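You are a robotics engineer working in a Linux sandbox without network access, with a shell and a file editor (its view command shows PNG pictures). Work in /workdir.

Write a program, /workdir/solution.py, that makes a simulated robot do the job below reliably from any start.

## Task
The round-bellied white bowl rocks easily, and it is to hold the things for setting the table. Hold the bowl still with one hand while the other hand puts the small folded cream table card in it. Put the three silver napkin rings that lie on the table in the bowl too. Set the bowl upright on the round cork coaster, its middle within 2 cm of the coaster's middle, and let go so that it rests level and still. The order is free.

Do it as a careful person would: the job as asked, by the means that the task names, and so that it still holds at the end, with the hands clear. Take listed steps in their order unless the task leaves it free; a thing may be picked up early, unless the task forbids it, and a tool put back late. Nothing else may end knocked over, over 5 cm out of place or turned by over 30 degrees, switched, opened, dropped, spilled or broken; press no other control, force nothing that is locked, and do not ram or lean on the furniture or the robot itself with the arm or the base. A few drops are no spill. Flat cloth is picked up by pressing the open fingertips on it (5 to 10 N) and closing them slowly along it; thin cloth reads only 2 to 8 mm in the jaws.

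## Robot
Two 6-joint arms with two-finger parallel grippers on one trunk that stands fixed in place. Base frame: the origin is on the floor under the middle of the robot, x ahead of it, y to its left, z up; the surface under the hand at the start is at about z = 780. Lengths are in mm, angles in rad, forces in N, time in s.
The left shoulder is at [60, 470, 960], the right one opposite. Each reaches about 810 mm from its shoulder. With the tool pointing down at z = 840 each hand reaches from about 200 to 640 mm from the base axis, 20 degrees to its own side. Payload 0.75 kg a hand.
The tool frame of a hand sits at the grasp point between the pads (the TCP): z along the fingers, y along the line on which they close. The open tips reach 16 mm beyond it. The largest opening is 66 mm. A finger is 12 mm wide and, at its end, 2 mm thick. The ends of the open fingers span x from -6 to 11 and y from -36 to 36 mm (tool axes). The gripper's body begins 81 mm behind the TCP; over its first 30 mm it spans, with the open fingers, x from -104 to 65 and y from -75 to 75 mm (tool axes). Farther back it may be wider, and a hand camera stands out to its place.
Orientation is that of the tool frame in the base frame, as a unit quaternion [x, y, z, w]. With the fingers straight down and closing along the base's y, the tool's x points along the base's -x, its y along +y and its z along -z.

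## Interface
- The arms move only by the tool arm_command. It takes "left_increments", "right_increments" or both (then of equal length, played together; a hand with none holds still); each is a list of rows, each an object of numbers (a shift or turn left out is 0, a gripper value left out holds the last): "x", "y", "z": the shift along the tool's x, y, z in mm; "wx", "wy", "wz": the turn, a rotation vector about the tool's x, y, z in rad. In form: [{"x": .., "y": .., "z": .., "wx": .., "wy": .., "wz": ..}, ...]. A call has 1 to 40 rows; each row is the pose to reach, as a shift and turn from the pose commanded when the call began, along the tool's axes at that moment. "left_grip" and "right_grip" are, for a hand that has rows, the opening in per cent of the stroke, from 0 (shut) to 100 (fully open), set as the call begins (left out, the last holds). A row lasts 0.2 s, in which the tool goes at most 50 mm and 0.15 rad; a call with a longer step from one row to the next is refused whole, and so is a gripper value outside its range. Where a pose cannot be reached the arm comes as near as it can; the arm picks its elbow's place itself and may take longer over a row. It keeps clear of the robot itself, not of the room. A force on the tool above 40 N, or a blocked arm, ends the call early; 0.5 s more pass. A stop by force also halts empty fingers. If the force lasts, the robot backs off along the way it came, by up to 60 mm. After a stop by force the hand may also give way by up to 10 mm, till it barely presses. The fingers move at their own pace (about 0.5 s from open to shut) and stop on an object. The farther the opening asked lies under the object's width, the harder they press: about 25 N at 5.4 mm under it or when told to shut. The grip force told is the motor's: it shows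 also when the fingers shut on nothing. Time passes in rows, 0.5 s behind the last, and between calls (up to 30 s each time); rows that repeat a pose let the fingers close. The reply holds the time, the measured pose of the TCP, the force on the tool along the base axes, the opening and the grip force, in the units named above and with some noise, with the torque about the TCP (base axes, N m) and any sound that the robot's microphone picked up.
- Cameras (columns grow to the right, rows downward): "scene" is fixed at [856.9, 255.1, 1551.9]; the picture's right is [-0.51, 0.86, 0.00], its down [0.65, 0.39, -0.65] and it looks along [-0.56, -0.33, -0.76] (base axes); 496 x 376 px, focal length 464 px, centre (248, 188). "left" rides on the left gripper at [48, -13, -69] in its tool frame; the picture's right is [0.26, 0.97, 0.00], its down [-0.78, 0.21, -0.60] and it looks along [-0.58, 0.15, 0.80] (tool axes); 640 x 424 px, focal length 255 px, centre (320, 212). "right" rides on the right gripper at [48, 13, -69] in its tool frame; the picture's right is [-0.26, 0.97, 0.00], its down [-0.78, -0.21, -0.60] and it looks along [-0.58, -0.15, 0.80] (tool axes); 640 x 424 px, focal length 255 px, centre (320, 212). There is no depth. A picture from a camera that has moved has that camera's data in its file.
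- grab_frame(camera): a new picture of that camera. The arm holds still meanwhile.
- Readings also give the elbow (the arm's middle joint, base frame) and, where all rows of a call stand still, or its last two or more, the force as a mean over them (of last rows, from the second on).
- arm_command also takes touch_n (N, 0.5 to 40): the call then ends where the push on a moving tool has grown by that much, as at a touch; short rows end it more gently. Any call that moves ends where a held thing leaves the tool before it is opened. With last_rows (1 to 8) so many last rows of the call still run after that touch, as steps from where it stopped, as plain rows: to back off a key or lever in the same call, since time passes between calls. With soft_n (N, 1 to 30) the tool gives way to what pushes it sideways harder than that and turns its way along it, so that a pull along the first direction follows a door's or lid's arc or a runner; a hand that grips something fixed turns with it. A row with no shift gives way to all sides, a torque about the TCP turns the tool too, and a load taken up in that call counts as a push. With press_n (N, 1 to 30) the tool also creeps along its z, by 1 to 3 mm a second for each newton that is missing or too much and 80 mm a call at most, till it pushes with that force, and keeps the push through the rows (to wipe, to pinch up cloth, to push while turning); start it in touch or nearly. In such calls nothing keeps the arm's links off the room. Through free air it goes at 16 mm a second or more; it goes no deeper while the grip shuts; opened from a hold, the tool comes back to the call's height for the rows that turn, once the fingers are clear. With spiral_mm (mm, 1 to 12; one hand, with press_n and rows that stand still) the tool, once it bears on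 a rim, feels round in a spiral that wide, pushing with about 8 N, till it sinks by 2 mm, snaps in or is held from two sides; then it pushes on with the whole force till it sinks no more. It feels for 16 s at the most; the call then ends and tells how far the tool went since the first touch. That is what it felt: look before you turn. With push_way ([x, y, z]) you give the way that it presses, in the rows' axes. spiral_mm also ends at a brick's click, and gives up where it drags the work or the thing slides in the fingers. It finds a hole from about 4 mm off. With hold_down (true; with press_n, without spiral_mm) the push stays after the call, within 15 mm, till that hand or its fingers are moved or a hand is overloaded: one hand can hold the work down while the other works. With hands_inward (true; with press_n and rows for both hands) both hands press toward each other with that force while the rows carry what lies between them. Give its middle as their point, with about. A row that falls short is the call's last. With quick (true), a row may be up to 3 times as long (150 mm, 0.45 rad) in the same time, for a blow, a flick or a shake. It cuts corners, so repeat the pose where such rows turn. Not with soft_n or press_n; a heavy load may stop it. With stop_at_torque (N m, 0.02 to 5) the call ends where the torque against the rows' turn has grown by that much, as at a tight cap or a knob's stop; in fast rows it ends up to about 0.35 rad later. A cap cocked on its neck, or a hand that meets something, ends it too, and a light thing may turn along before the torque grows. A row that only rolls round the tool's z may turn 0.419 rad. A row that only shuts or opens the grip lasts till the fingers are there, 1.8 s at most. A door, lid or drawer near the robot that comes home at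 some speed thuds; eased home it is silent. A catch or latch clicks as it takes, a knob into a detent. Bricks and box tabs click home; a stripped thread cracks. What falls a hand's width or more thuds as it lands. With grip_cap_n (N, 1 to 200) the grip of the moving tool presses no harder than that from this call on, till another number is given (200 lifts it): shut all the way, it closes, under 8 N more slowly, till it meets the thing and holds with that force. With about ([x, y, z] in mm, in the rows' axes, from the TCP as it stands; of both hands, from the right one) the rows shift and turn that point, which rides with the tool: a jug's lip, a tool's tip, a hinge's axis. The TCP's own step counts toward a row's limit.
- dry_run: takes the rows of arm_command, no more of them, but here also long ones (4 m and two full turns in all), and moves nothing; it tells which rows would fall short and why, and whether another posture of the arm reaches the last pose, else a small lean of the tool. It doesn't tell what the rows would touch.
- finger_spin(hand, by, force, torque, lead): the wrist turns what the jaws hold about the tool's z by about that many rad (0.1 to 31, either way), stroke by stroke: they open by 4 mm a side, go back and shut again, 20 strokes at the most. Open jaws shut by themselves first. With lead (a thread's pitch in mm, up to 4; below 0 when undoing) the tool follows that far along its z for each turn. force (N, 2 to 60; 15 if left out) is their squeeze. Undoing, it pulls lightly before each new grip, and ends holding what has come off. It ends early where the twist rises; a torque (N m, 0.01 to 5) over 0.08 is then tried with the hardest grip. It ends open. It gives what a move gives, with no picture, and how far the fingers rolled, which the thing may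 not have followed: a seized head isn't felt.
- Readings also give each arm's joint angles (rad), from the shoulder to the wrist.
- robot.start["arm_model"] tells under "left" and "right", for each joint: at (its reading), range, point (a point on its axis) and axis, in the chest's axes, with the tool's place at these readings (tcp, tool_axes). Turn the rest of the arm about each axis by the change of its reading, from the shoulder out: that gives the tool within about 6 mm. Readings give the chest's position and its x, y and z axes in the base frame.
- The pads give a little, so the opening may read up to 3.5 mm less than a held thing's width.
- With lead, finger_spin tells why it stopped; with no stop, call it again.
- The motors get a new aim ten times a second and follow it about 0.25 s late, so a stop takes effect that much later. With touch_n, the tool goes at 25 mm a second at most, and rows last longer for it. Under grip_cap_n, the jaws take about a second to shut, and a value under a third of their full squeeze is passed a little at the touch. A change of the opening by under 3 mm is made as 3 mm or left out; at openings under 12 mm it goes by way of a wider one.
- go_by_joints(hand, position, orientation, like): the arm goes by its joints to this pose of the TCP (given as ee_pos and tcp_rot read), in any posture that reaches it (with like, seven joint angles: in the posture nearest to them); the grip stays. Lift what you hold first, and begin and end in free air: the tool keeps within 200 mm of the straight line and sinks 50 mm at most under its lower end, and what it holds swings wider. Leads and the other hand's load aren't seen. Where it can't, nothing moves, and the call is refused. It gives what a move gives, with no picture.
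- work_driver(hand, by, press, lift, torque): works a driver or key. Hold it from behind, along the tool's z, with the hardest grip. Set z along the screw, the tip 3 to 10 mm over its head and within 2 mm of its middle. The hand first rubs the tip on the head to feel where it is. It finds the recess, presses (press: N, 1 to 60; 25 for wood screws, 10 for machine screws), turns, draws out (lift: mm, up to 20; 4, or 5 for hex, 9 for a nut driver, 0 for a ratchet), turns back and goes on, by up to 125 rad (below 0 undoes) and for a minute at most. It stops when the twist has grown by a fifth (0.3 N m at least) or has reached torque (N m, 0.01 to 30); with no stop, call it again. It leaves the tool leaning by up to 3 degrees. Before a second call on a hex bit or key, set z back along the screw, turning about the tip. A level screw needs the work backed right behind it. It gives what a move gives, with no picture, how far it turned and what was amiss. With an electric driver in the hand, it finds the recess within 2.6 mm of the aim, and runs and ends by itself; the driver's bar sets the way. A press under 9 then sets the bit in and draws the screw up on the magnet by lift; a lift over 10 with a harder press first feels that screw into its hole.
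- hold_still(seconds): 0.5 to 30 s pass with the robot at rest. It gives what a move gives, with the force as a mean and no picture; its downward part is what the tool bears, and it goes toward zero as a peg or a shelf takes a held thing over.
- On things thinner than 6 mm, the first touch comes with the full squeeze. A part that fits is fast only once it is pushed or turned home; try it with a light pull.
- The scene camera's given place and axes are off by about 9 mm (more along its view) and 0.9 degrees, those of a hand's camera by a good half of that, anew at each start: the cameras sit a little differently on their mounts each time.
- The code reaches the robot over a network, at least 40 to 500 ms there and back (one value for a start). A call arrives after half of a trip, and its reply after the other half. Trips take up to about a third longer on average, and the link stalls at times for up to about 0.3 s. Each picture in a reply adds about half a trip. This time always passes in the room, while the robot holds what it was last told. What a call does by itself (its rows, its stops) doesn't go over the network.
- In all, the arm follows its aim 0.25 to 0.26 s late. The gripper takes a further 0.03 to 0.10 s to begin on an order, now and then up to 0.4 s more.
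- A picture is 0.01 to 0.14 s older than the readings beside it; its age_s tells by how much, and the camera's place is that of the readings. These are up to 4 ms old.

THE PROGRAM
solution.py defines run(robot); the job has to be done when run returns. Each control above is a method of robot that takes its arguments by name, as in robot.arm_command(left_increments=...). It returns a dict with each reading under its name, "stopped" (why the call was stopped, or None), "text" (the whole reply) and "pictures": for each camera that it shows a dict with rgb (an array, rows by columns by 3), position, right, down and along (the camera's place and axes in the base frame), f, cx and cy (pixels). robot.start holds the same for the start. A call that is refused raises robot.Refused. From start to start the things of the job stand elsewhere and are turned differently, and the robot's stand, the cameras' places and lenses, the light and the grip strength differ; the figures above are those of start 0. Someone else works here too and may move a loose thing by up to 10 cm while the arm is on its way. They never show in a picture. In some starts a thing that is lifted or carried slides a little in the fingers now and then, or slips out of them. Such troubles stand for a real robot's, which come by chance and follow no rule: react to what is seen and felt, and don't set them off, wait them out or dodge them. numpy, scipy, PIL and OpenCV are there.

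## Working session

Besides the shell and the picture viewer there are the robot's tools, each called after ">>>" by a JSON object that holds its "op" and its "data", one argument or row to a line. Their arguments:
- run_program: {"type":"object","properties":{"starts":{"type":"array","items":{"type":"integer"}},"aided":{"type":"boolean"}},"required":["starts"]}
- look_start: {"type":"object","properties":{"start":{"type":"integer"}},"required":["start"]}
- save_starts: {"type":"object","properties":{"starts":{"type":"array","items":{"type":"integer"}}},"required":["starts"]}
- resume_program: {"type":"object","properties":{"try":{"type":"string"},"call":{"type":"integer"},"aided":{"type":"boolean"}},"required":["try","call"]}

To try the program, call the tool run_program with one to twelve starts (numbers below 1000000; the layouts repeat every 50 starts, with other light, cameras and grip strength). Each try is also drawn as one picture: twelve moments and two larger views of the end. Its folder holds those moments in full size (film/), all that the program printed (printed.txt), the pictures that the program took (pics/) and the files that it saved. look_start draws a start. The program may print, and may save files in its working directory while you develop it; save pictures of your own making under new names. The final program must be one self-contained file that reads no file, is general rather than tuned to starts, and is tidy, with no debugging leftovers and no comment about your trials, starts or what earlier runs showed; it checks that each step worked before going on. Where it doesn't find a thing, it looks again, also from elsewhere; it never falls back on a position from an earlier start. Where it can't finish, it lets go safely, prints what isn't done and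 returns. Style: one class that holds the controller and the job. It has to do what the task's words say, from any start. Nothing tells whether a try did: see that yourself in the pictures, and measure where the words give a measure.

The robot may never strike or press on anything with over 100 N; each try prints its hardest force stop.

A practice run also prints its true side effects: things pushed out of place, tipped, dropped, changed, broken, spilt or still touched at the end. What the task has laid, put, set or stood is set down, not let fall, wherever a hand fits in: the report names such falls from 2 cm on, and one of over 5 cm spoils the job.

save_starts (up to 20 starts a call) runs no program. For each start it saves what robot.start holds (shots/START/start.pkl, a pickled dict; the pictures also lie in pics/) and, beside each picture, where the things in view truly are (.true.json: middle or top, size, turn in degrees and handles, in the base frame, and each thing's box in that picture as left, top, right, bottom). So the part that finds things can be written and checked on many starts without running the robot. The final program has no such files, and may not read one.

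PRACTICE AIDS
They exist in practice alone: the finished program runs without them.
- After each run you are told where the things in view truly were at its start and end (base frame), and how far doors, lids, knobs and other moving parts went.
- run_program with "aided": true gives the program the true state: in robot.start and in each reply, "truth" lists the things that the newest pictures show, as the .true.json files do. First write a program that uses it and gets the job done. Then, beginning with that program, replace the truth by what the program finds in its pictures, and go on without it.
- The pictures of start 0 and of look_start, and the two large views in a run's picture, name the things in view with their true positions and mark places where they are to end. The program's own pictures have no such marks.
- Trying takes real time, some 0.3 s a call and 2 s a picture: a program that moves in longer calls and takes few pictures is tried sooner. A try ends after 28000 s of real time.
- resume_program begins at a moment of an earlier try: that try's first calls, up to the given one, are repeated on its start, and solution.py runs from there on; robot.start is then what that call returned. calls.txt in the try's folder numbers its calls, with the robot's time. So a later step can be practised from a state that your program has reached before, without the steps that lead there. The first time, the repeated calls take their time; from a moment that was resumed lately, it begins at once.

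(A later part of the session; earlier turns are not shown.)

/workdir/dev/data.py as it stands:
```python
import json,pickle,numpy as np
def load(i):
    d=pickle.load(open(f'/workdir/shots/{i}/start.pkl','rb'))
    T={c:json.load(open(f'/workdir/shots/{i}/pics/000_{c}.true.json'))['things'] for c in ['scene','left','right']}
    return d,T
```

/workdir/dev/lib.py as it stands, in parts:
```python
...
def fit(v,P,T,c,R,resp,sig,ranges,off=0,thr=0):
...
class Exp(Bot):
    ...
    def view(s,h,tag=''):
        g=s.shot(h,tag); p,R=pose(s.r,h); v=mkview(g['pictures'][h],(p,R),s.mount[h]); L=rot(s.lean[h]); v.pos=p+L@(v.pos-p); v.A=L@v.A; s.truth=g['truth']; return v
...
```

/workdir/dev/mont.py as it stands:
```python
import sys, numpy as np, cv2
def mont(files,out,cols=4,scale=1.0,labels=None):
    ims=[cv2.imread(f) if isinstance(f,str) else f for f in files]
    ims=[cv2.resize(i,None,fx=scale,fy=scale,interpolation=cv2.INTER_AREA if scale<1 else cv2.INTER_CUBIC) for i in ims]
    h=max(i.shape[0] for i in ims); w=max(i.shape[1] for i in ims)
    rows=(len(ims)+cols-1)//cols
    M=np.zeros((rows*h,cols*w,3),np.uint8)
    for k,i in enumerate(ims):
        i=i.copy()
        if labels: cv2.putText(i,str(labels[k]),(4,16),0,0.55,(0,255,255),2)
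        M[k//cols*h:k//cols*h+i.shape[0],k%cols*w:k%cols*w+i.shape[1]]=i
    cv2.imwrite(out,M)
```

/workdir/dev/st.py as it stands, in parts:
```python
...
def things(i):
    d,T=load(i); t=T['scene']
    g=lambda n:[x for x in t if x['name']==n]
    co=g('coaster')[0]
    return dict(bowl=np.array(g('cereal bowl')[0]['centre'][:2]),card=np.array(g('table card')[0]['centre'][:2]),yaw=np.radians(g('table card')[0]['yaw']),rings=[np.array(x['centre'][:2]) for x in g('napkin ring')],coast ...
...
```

>>> {"op": "save_starts", "data": {
  "starts": [70,71,72,73,74,75,76,77,78,79,80,81,82,83,84,85,86,87,88,89]
}}

```text
shots/70: start.pkl, pics/000_scene.true.json, pics/000_right.true.json, pics/000_left.true.json
shots/71: start.pkl, pics/000_scene.true.json, pics/000_right.true.json, pics/000_left.true.json
shots/72: start.pkl, pics/000_scene.true.json, pics/000_right.true.json, pics/000_left.true.json
shots/73: start.pkl, pics/000_scene.true.json, pics/000_right.true.json, pics/000_left.true.json
shots/74: start.pkl, pics/000_scene.true.json, pics/000_right.true.json, pics/000_left.true.json
shots/75: start.pkl, pics/000_scene.true.json, pics/000_right.true.json, pics/000_left.true.json
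shots/76: start.pkl, pics/000_scene.true.json, pics/000_right.true.json, pics/000_left.true.json
shots/77: start.pkl, pics/000_scene.true.json, pics/000_right.true.json, pics/000_left.true.json
shots/78: start.pkl, pics/000_scene.true.json, pics/000_right.true.json, pics/000_left.true.json
shots/79: start.pkl, pics/000_scene.true.json, pics/000_right.true.json, pics/000_left.true.json
shots/80: start.pkl, pics/000_scene.true.json, pics/000_right.true.json, pics/000_left.true.json
shots/81: start.pkl, pics/000_scene.true.json, pics/000_right.true.json, pics/000_left.true.json
shots/82: start.pkl, pics/000_scene.true.json, pics/000_right.true.json, pics/000_left.true.json
shots/83: start.pkl, pics/000_scene.true.json, pics/000_right.true.json, pics/000_left.true.json
shots/84: start.pkl, pics/000_scene.true.json, pics/000_right.true.json, pics/000_left.true.json
shots/85: start.pkl, pics/000_scene.true.json, pics/000_right.true.json, pics/000_left.true.json
shots/86: start.pkl, pics/000_scene.true.json, pics/000_right.true.json, pics/000_left.true.json
shots/87: start.pkl, pics/000_scene.true.json, pics/000_right.true.json, pics/000_left.true.json
shots/88: start.pkl, pics/000_scene.true.json, pics/000_right.true.json, pics/000_left.true.json
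shots/89: start.pkl, pics/000_scene.true.json, pics/000_right.true.json, pics/000_left.true.json
```

```bash
cd /workdir; cat > dev/crops.py <<'EOF'
import sys; sys.path.insert(0,'/workdir/dev')
from data import load
import numpy as np,cv2
from mont import mont
ims=[]
for i in list(range(0,40,2))+list(range(51,90,2)):
    d,T=load(i); im=d['pictures']['scene']['rgb'][:,:,::-1]; im=cv2.copyMakeBorder(im,40,40,40,40,0)
    for t in [x for x in T['scene'] if x['name']=='table card']+[x for x in T['scene'] if x['name']=='napkin ring'][:2]:
        b=t['box']; x=(b[0]+b[2])//2+40; y=(b[1]+b[3])//2+40; ims.append(im[y-25:y+25,x-25:x+25])
mont(ims,'dev/m.png',15,2.0)
EOF
python3 dev/crops.py
```

```text
(no output)
```

View /workdir/dev/m.png

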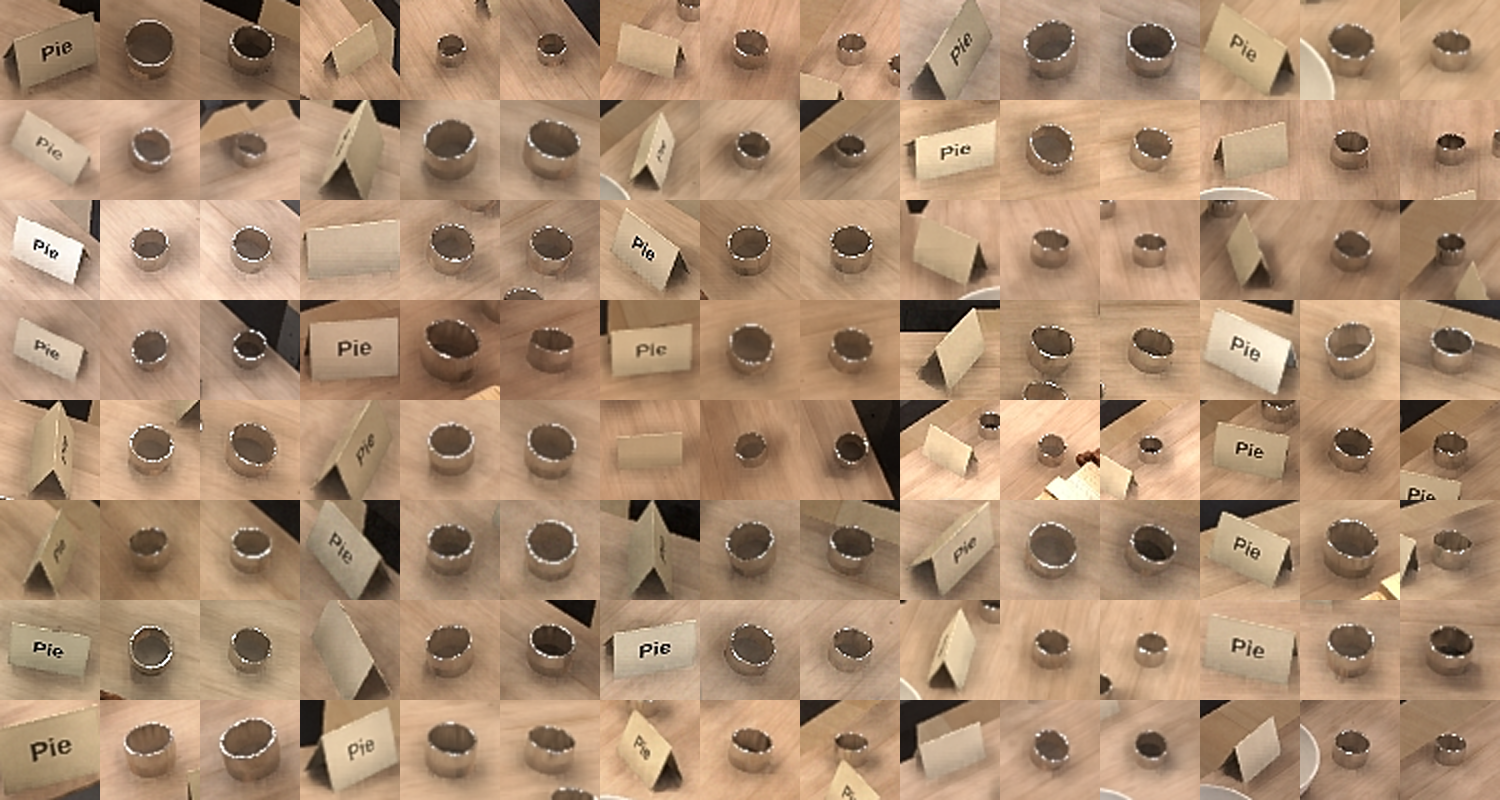

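```bash
cd /workdir; cat > dev/sc.py <<'EOF'
import sys; sys.path.insert(0,'/workdir/dev')
from data import load
from st import things
from mont import mont
import numpy as np,cv2,time
from scipy import ndimage
STARTS=list(range(40))+list(range(50,90))
X0,X1,Y0,Y1=130,790,-660,560
def rect(p,z,res=2):
    A=np.array([p['right'],p['down'],p['along']]); x,y=np.meshgrid(np.arange(X0,X1,res),np.arange(Y0,Y1,res),indexing='ij')
    d=(np.stack([x,y,x*0+z],-1)-p['position'])@A.T; uv=(d[...,:2]/d[...,2:]*p['f']+[p['cx'],p['cy']]).astype(np.float32)
    L=np.log(p['rgb'].astype(np.float32)+10); im=cv2.remap(L,uv,None,cv2.INTER_LINEAR,borderMode=cv2.BORDER_REPLICATE)
    return im
def feats(L): return L.mean(2),L[...,0]-L[...,2],L[...,1]-.6*L[...,0]-.4*L[...,2]
def around(im,r,n=16,res=2):
    out=[]
    for a in np.arange(n)*2*np.pi/n:
        M=np.array([[1,0,-r*np.sin(a)/res],[0,1,-r*np.cos(a)/res]]); out.append(cv2.warpAffine(im,M,im.shape[::-1],borderMode=cv2.BORDER_REPLICATE))
    return np.array(out)
def blur(im,s): return cv2.GaussianBlur(im,(0,0),s/2)
if __name__=='__main__':
    ims=[]
    for i in (0,17,24,57,63,75):
        d,T=load(i); L=rect(d['pictures']['scene'],808); lum,warm,green=feats(L)
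        tab=lambda f:np.median(f[70:230,150:480])
        s=lambda f,k:np.dstack([np.clip(128+k*(f-tab(f)),0,255).astype(np.uint8)]*3)
        ims+=[np.clip(np.exp(L)-10,0,255).astype(np.uint8)[...,::-1],s(blur(warm,2),300),s(blur(green,4),1500)]
    mont(ims,'dev/m.png',3,.8)
EOF
python3 dev/sc.py
```

```text
(no output)
```

View /workdir/dev/m.png

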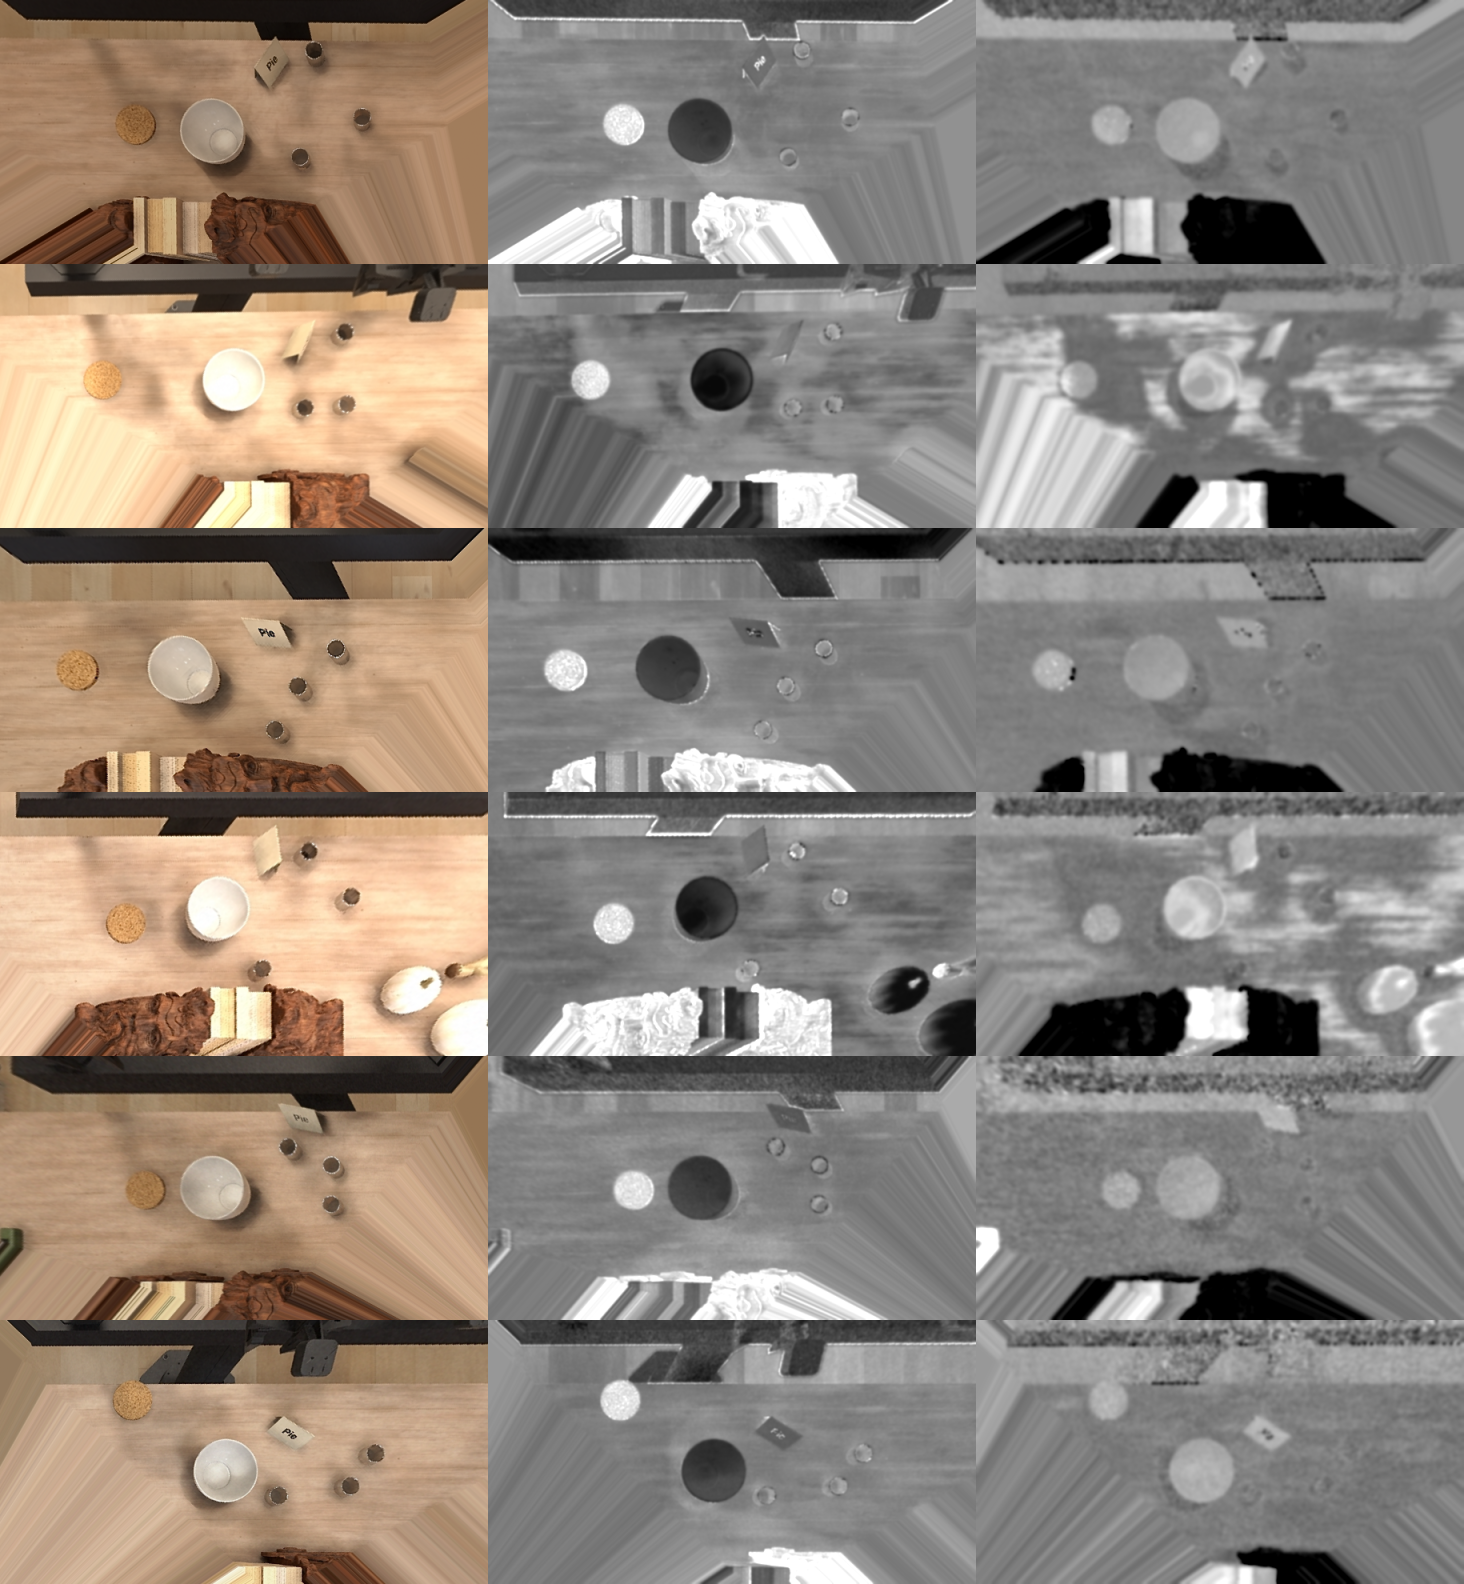

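```bash
mkdir -p /workdir/sol; cd /workdir; cat > sol/a_head.py <<'EOF'
"""Fill the white bowl with three napkin rings and the table card, and set it on the coaster.

Lengths are in mm and angles in rad. The scene camera tells roughly where things are; each grasp
and set-down is aimed by fitting the thing's outline in the picture of the hand that does it.
"""
from types import SimpleNamespace

import cv2
import numpy as np
from scipy.spatial.transform import Rotation

UP = np.array([0.0, 0.0, 1.0])
FLAT = np.array([1.0, 1.0, 0.0])
DEG = np.pi / 180
TABLE = 780.0
SHOULDER = {"left": np.array([60.0, 470.0, 960.0]), "right": np.array([60.0, -470.0, 960.0])}
WRIST = 200.0  # from the wrist's centre to the TCP
PAD_X, TIP_Z = 2.5, 16.0  # middle of the pads and end of the fingers, in the tool frame

# A thing's place is the middle of its foot.
RING_RADIUS, RING_HEIGHT = 23.0, 28.0
CARD_LENGTH, CARD_WIDTH, CARD_HEIGHT = 90.0, 46.0, 55.0
BOWL_RADIUS, BOWL_HEIGHT, BOWL_FLOOR = 75.0, 68.0, 8.0
BOWL_INSIDE = ([8, 20, 30, 37, 50, 68], [34, 47, 55, 58.6, 63.5, 67])  # heights, radii
BOWL_OUTSIDE = ([0, 20, 30, 40, 50, 68], [32, 57, 63.5, 68, 71.5, 75])
COASTER_RADIUS, COASTER_HEIGHT = 50.0, 6.0


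# ---------------------------------------------------------------- geometry

def turn(vector):
    return Rotation.from_rotvec(vector).as_matrix()


def turn_of(matrix):
    return Rotation.from_matrix(matrix).as_rotvec()


def heading(angle):
    return np.array([np.cos(angle), np.sin(angle), 0.0])


def bearing(vector):
    return np.arctan2(vector[1], vector[0])


def wrap(angle):
    return (angle + np.pi) % (2 * np.pi) - np.pi


def apart(a, b):
    """Distance between places as seen from above."""
    return np.linalg.norm((np.asarray(a) - b)[..., :2], axis=-1)


def leaning(towards, angle):
    """The turn that leans an upright thing by angle towards a bearing."""
    return turn(angle * np.cross(UP, heading(towards)))


def pointing_down(yaw):
    """Tool axes with the fingers down; the hand's camera looks ahead along yaw."""
    return turn(yaw * UP) @ np.diag([-1.0, 1.0, -1.0])


def grid(xs, ys, zs):
    return np.stack(np.meshgrid(xs, ys, zs, indexing="ij"), -1).reshape(-1, 3).astype(float)


def patch(centre, reach, step, heights=(0,)):
    """Places on a grid round centre."""
    span = np.arange(-(reach // step), reach // step + 1) * step
    offsets = grid(span, span, heights)
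    return centre + offsets[apart(offsets, 0) <= reach]


def circle(radius, height, count=72):
    """Points and tangents of a level circle."""
    angles = np.arange(count) * 2 * np.pi / count
    cos, sin, zero = np.cos(angles), np.sin(angles), np.zeros(count)
    return np.c_[radius * cos, radius * sin, zero + height], np.c_[-sin, cos, zero]


EOF
cat > sol/b_vision.py <<'EOF'
# ---------------------------------------------------------------- pictures

def make_view(picture):
    """A picture's camera with three channels: brightness, red over blue, and green tinge."""
    rgb = np.asarray(picture["rgb"], np.float32)
    red, green, blue = np.log(cv2.GaussianBlur(rgb, (0, 0), 0.7) + 10).transpose(2, 0, 1)
    tinge = cv2.GaussianBlur(green - 0.6 * red - 0.4 * blue, (0, 0), 1.0)
    return SimpleNamespace(
        place=np.array(picture["position"], float),
        axes=np.array([picture["right"], picture["down"], picture["along"]], float).T,
        focal=picture["f"], centre=np.array([picture["cx"], picture["cy"]]),
        pixels=np.dstack([(red + green + blue) / 3, red - blue, tinge,
                          cv2.dilate(rgb[..., 0], np.ones((3, 3))) < 252]).astype(np.float32))


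def project(view, points):
    """Pixel positions of points, and the pixels per mm there."""
    local = (points - view.place) @ view.axes
    scale = view.focal / np.maximum(local[..., 2:], 1.0)
    return local[..., :2] * scale + view.centre, scale


def sample(view, uv):
    """The channels at pixel positions; NaN outside the picture and where it is masked."""
    flat = np.clip(uv, -9, 9999).astype(np.float32).reshape(-1, uv.shape[-2], 2)
    parts = [cv2.remap(view.pixels, flat[i:i + 30000], None, cv2.INTER_LINEAR,
                       borderValue=(np.nan,) * 4) for i in range(0, len(flat), 30000)]
    values = np.concatenate(parts).reshape(uv.shape[:-1] + (4,))
    return SimpleNamespace(bright=values[..., 0], warm=values[..., 1], green=values[..., 2],
                           unclipped=values[..., 3])


def mask(view, points, margin=2):
    """Blank out the convex hull of points."""
    cover = np.zeros(view.pixels.shape[:2], np.uint8)
    uv = np.clip(project(view, points)[0], -9999, 9999)
    cv2.fillConvexPoly(cover, cv2.convexHull(uv.astype(np.int32)), 1)
    view.pixels[cv2.dilate(cover, np.ones((2 * margin + 1,) * 2, np.uint8)) > 0] = np.nan


def trace(view, points, tangents):
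    """An outline in the picture: pixel positions, outward normals and pixels per mm."""
    uv, scale = project(view, points)
    along = project(view, points + 0.5 * tangents)[0] - uv
    along /= np.linalg.norm(along, axis=-1, keepdims=True) + 1e-9
    return uv, along[..., ::-1] * [-1, 1], scale


# Each of these tells how well a pixel fits a thing's outline: 1 or more is a clear fit.

def finger_edge(view, uv, out, scale):
    return (sample(view, uv - 1.2 * out).bright - sample(view, uv + 1.2 * out).bright) / 0.4


def ring_edge(view, uv, out, scale):
    """The ring's polished lip is a thin colourless line between reflections of the table."""
    step = np.maximum(2.0, 1.7 * scale) * out
    inner, a, b, c, outer = (sample(view, uv + k * step) for k in (-1, -0.3, 0, 0.3, 1))
    return (np.minimum(inner.warm, outer.warm) - (a.warm + 2 * b.warm + c.warm) / 4) / 0.08


def far_ring_edge(view, uv, out, scale):
    """From afar a ring is a dark hole with a lighter lip."""
    inner, lip, outer = (sample(view, uv + k * scale * out) for k in (-7, 0, 12))
    dark = (np.minimum(lip.bright, outer.bright + 0.15) - inner.bright) / 0.25
    grey = (np.minimum(inner.warm, outer.warm + 0.03) - lip.warm) / 0.08
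    wood = abs(outer.green - inner.green) < 0.06
    return (np.clip(dark, -1, 1) + np.clip(grey, -1, 1)) / 2 * wood


def bowl_edge(view, uv, out, scale):
    """The bowl's lip is white, and whiter than whatever lies behind it."""
    inner, outer = sample(view, uv - 1.5 * out), sample(view, uv + 1.5 * out)
    step = np.maximum(outer.warm - inner.warm, 0) + 0.5 * (inner.bright - outer.bright)
    return step / 0.2 * (inner.bright > view.table.bright - 0.35) * (inner.warm < view.table.warm - 0.1)


def coaster_edge(view, uv, out, scale):
    step = np.maximum(1.5, 2.5 * scale) * out
    inner, outer = sample(view, uv - step), sample(view, uv + step)
    cork = (inner.green > view.table.green - 0.05) & (inner.warm > view.table.warm + 0.08)
    return (inner.warm - outer.warm) / 0.15 * cork


def card_edge(view, uv, out, scale):
    """The card is a shade greener than the table, and its edges are sharp."""
    inner, outer = sample(view, uv - 1.7 * out), sample(view, uv + 1.7 * out)
    tinge = (inner.green - np.minimum(outer.green, view.table.green + 0.01 / (outer.unclipped < 0.5).clip(0.01))) / 0.04
    sharp = (abs(inner.bright - outer.bright) + abs(inner.warm - outer.warm)) / 0.2
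    paper = (inner.green > view.table.green + 0.005) & (inner.bright > view.table.bright - 0.9)
    return (np.clip(tinge * inner.unclipped, -1, 1) + np.minimum(sharp, 0.6)) * paper


def rate(view, outline, edge, places):
    """How much of an outline shows at each of the places (0 to 1)."""
    points, tangents = outline
    fits = edge(view, *trace(view, places[:, None] + points, tangents))
    seen = np.isfinite(fits).sum(1)
    return np.clip(np.nan_to_num(fits), 0, 1).sum(1) / np.maximum(seen, 0.5 * len(points))


EOF
cat > dev/sc2.py <<'EOF'
import sys; sys.path.insert(0,'/workdir/dev')
from data import load
from st import things
from mont import mont
import time
exec(open('/workdir/sol/a_head.py').read()+open('/workdir/sol/b_vision.py').read())
STARTS=list(range(40))+list(range(50,90))
def table(v):
    s=sample(v,project(v,grid(np.arange(280,600,10),np.arange(-400,400,10),[TABLE]))[0]); ok=s.bright>np.nanpercentile(s.bright,10)
    un=ok&(s.unclipped>.5)
    v.table=SimpleNamespace(bright=np.nanmedian(s.bright),warm=np.nanmedian(s.warm[un]),green=np.nanmedian(s.green[un]))
def peaks(G,s,n,gap):
    out=[]; s=s.copy()
    for k in range(n):
        j=s.argmax(); out.append((G[j],s[j])); s[apart(G,G[j])<gap]=-1
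    return out
if __name__=='__main__':
  res={k:[] for k in('bowl','coaster','ring')}; t0=time.time()
  for i in STARTS:
    d,T=load(i); t=things(i); v=make_view(d['pictures']['scene']); table(v)
    for k,ol,e,G,n,gap,tr in(('bowl',circle(75,66,48),bowl_edge,grid(np.arange(220,660,4),np.arange(-520,220,4),[TABLE]),1,60,[t['bowl']]),
        ('coaster',circle(50,6,36),coaster_edge,grid(np.arange(210,680,4),np.arange(-600,0,4),[TABLE]),1,60,[t['coaster']]),
        ('ring',circle(21.5,28,20),far_ring_edge,grid(np.arange(210,700,2.5),np.arange(-300,470,2.5),[TABLE]),3,36,t['rings'])):
        pk=peaks(G,rate(v,ol,e,G),n+2,gap); good=[];bad=[0]
        for x in tr:
            m=[(s,np.linalg.norm(c[:2]-x)) for c,s in pk if np.linalg.norm(c[:2]-x)<38]; good.append(m[0] if m else (0,99))
        bad+=[s for c,s in pk if min(np.linalg.norm(c[:2]-x) for x in tr)>=38]
        res[k].append((i,min(g[0] for g in good),max(bad),max(g[1] for g in good)))
  for k,r in res.items():
    r=np.array(r); print(k,'true pct',np.percentile(r[:,1],[0,5,50]).round(2),'false',np.percentile(r[:,2],[50,95,100]).round(2),'err',np.percentile(r[:,3],[50,95,100]).round(0),'tight',[(int(a),round(b,2),round(c,2)) for a,b,c,_ in r.tolist() if b<c+.1])
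  print((time.time()-t0)/80)
EOF
python3 dev/sc2.py
```

```text
bowl true pct [0.08 0.67 0.95] false [0.13 0.26 0.56] err [15. 30. 35.] tight [(76, 0.08, 0.56)]
coaster true pct [0.   0.88 1.  ] false [0.26 0.37 1.  ] err [16. 33. 99.] tight [(29, 0.0, 0.99), (38, 0.0, 1.0)]
ring true pct [0.   0.68 0.82] false [0.49 0.63 0.89] err [18. 34. 99.] tight [(2, 0.74, 0.65), (18, 0.0, 0.83), (28, 0.0, 0.89), (60, 0.69, 0.6), (76, 0.0, 0.81)]
0.3973188906908035
```

```bash
cd /workdir; cat > dev/sc3.py <<'EOF'
exec(open('/workdir/dev/sc2.py').read().split("if __name__")[0])
ims=[]; S=eval(sys.argv[1])
for i in S:
    d,T=load(i); t=things(i); v=make_view(d['pictures']['scene']); table(v); im=d['pictures']['scene']['rgb'][:,:,::-1].copy()
    for k,ol,e,G,n,gap,tr in(('bowl',circle(75,66,48),bowl_edge,grid(np.arange(220,660,4),np.arange(-520,220,4),[TABLE]),1,60,[t['bowl']]),
        ('coaster',circle(50,6,36),coaster_edge,grid(np.arange(210,680,4),np.arange(-600,0,4),[TABLE]),1,60,[t['coaster']]),
        ('ring',circle(21.5,28,20),far_ring_edge,grid(np.arange(210,700,2.5),np.arange(-300,470,2.5),[TABLE]),5,36,t['rings'])):
        for c,s in peaks(G,rate(v,ol,e,G),n,gap):
            uv=project(v,c+ol[0])[0]; cv2.polylines(im,[uv.astype(np.int32)],True,(0,255,0),1); cv2.putText(im,f'{s:.2f}',tuple(uv.max(0).astype(int)),0,.4,(255,0,0))
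    ims.append(im)
mont(ims,'dev/m.png',3,1.,S)
EOF
python3 dev/sc3.py "[76,29,38,18,28,2]"
```

```text
(no output)
```

View /workdir/dev/m.png

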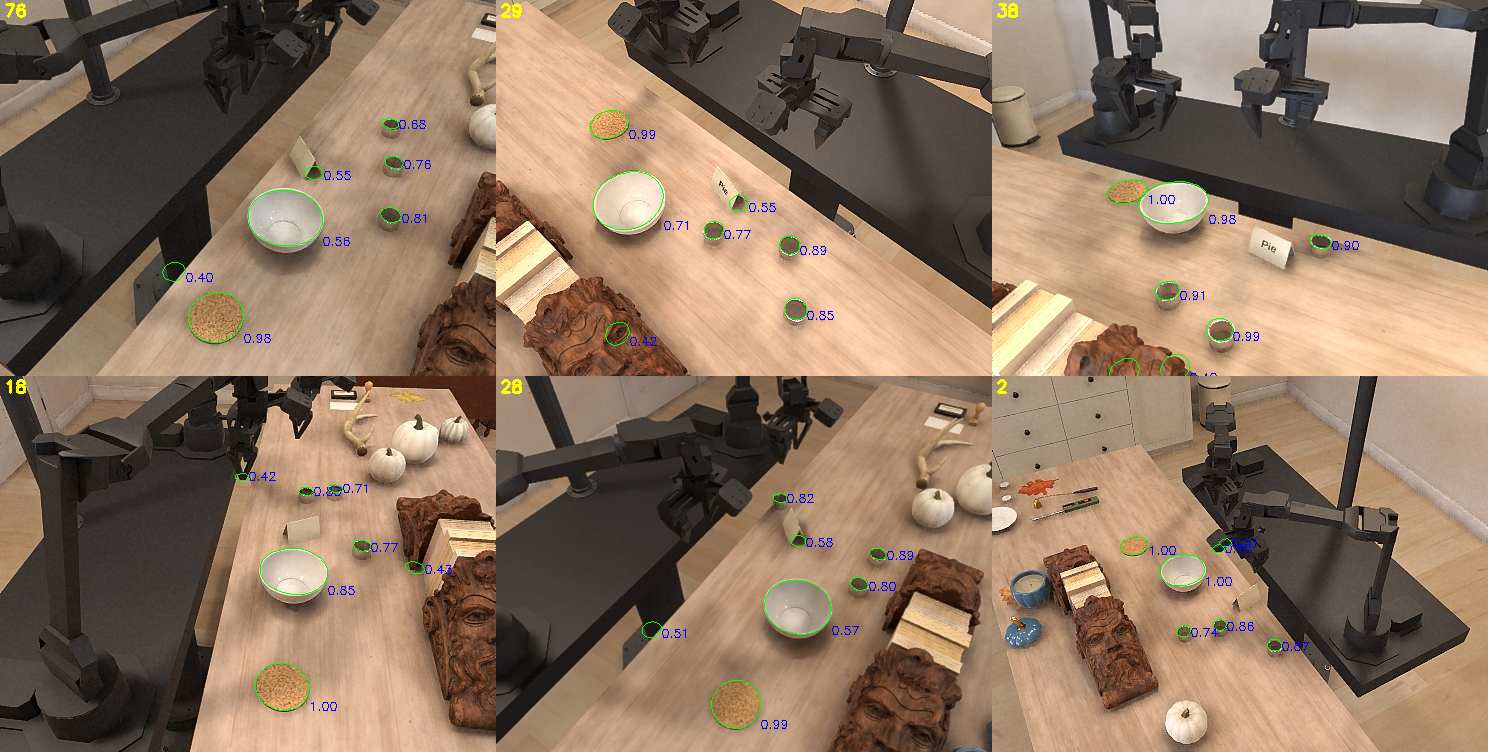

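```bash
cd /workdir; python3 - <<'EOF'
s=open('sol/b_vision.py').read()
s=s.replace("    wood = abs(outer.green - inner.green) < 0.06\n","    wood = (outer.green > view.table.green - 0.05) & (outer.bright > view.table.bright - 0.8)\n")
a=s.index("def card_edge"); b=s.index("def rate")
s=s[:a]+'''def card_edge(view, uv, out, scale):
    """The card is a shade greener than the table, and its edges are sharp."""
    inner, outer = sample(view, uv - 1.7 * out), sample(view, uv + 1.7 * out)
    behind = np.where(outer.unclipped > 0.5, outer.green, view.table.green)
    tinge = (inner.green - behind) / 0.04 * inner.unclipped
    sharp = (abs(inner.bright - outer.bright) + abs(inner.warm - outer.warm)) / 0.25
    return (0.7 * np.clip(tinge, 0, 2) + 0.5 * np.minimum(sharp, 1)) * like_paper(view, inner)


def like_paper(view, pixel):
    return ((pixel.green > view.table.green + 0.012) & (pixel.bright > view.table.bright - 0.8)
            & (pixel.warm < view.table.warm + 0.15))


def card_corners(lying=False):
    """The two ends of the fold, then the free corners of each leaf; the fold runs along x."""
    x, y = CARD_LENGTH / 2, CARD_WIDTH / 2
    corners = np.array([[-x, 0, CARD_HEIGHT], [x, 0, CARD_HEIGHT],
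                        [x, y, 0], [-x, y, 0], [x, -y, 0], [-x, -y, 0]])
    if lying:
        corners = corners @ turn([np.pi / 2 + np.arctan2(y, CARD_HEIGHT), 0, 0]).T
        corners -= [0, corners[:, 1].min() / 2 + corners[:, 1].max() / 2, corners[:, 2].min()]
    return corners


def card_outline(view, place, corners, count=8):
    """The parts of the card's edges that have card on one side only in this view."""
    uv = project(view, place + corners)[0].astype(np.float32)
    leaves = uv[[0, 1, 2, 3]], uv[[0, 1, 4, 5]]

    def covered(pixel):
        return any(cv2.pointPolygonTest(leaf, tuple(pixel.tolist()), False) > 0 for leaf in leaves)

    points, tangents = [], []
    for a, b in (0, 1), (1, 2), (2, 3), (3, 0), (1, 4), (4, 5), (5, 0):
        along = (corners[b] - corners[a]) / np.linalg.norm(corners[b] - corners[a])
        line = corners[a] + np.linspace(0.1, 0.9, count)[:, None] * (corners[b] - corners[a])
        for point, pixel, out in zip(line, *trace(view, place + line, along)[:2]):
            side = covered(pixel - 2 * out) - covered(pixel + 2 * out)
            if side:
                points.append(point)
                tangents.append(side * along)
    return np.array(points).reshape(-1, 3), np.array(tangents).reshape(-1, 3)


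'''+s[b:]
open('sol/b_vision.py','w').write(s)
EOF
cat > dev/sc4.py <<'EOF'
exec(open('/workdir/dev/sc2.py').read().split("if __name__")[0])
def seek_card(v,G,yaws):
    best=np.zeros(len(G)); by=np.zeros(len(G))
    for y in yaws:
        s=rate(v,card_outline(v,G.mean(0),card_corners()@turn(y*UP).T,5),card_edge,G); by[s>best]=y; best=np.maximum(best,s)
    return best,by
res=[];t0=time.time(); ims=[]
for i in STARTS:
    d,T=load(i); t=things(i); v=make_view(d['pictures']['scene']); table(v)
    G=grid(np.arange(220,660,4),np.arange(-520,220,4),[TABLE]); b=G[rate(v,circle(75,66,48),bowl_edge,G).argmax()]
    G=grid(np.arange(200,600,3.5),np.arange(-200,370,3.5),[TABLE]); G=G[apart(G,b)>90]
    G=G[like_paper(v,sample(v,project(v,G[:,None]+[[0,0,45],[0,0,35],[0,0,50]])[0])).any(1)]
    s,y=seek_card(v,G,np.arange(0,180,10)*DEG); pk=peaks(G,s,3,70)
    m=[(c,q) for c,q in pk if apart(c[:2],t['card'])<55]; bad=max([0]+[q for c,q in pk if apart(c[:2],t['card'])>=55])
    ye=abs(wrap(2*(y[np.where(apart(G,m[0][0])==0)[0][0]]-t['yaw']))/2/DEG) if m else 99
    res.append((i,m[0][1] if m else 0,bad,ye,len(G)))
r=np.array(res); print('true pct',np.percentile(r[:,1],[0,5,50]).round(2),'false',np.percentile(r[:,2],[50,95,100]).round(2),'yaw err',np.percentile(r[:,3],[50,90,100]).round(0),'tight',[(int(a),round(b,2),round(c,2),round(y)) for a,b,c,y,_ in r.tolist() if b<c+.1 or y>15],r[:,4].mean(),(time.time()-t0)/80)
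EOF
python3 dev/sc4.py; sed -i 's/<38/<50/; s/>=38/>=50/' dev/sc2.py; python3 dev/sc2.py
```

```text
true pct [0.   0.53 0.72] false [0.44 0.62 0.88] yaw err [ 3.  7. 99.] tight [(2, 0.67, 0.62, 5), (3, 0.55, 0.57, 5), (5, 0.64, 0.58, 4), (7, 0.52, 0.44, 2), (17, 0.53, 0.66, 5), (29, 0.57, 0.5, 4), (33, 0.68, 0.62, 5), (50, 0.58, 0.59, 5), (53, 0.51, 0.43, 5), (54, 0.73, 0.67, 2), (58, 0.59, 0.52, 3), (68, 0.71, 0.63, 3), (76, 0.0, 0.88, 99), (87, 0.7, 0.37, 25)] 3165.8625 0.31910488605499265
bowl true pct [0.53 0.67 0.95] false [0.12 0.24 0.27] err [15. 31. 39.] tight []
coaster true pct [0.77 0.91 1.  ] false [0.26 0.36 0.42] err [16. 33. 40.] tight []
ring true pct [0.   0.68 0.82] false [0.47 0.63 0.76] err [18. 34. 99.] tight [(76, 0.0, 0.76)]
0.4037606716156006
```

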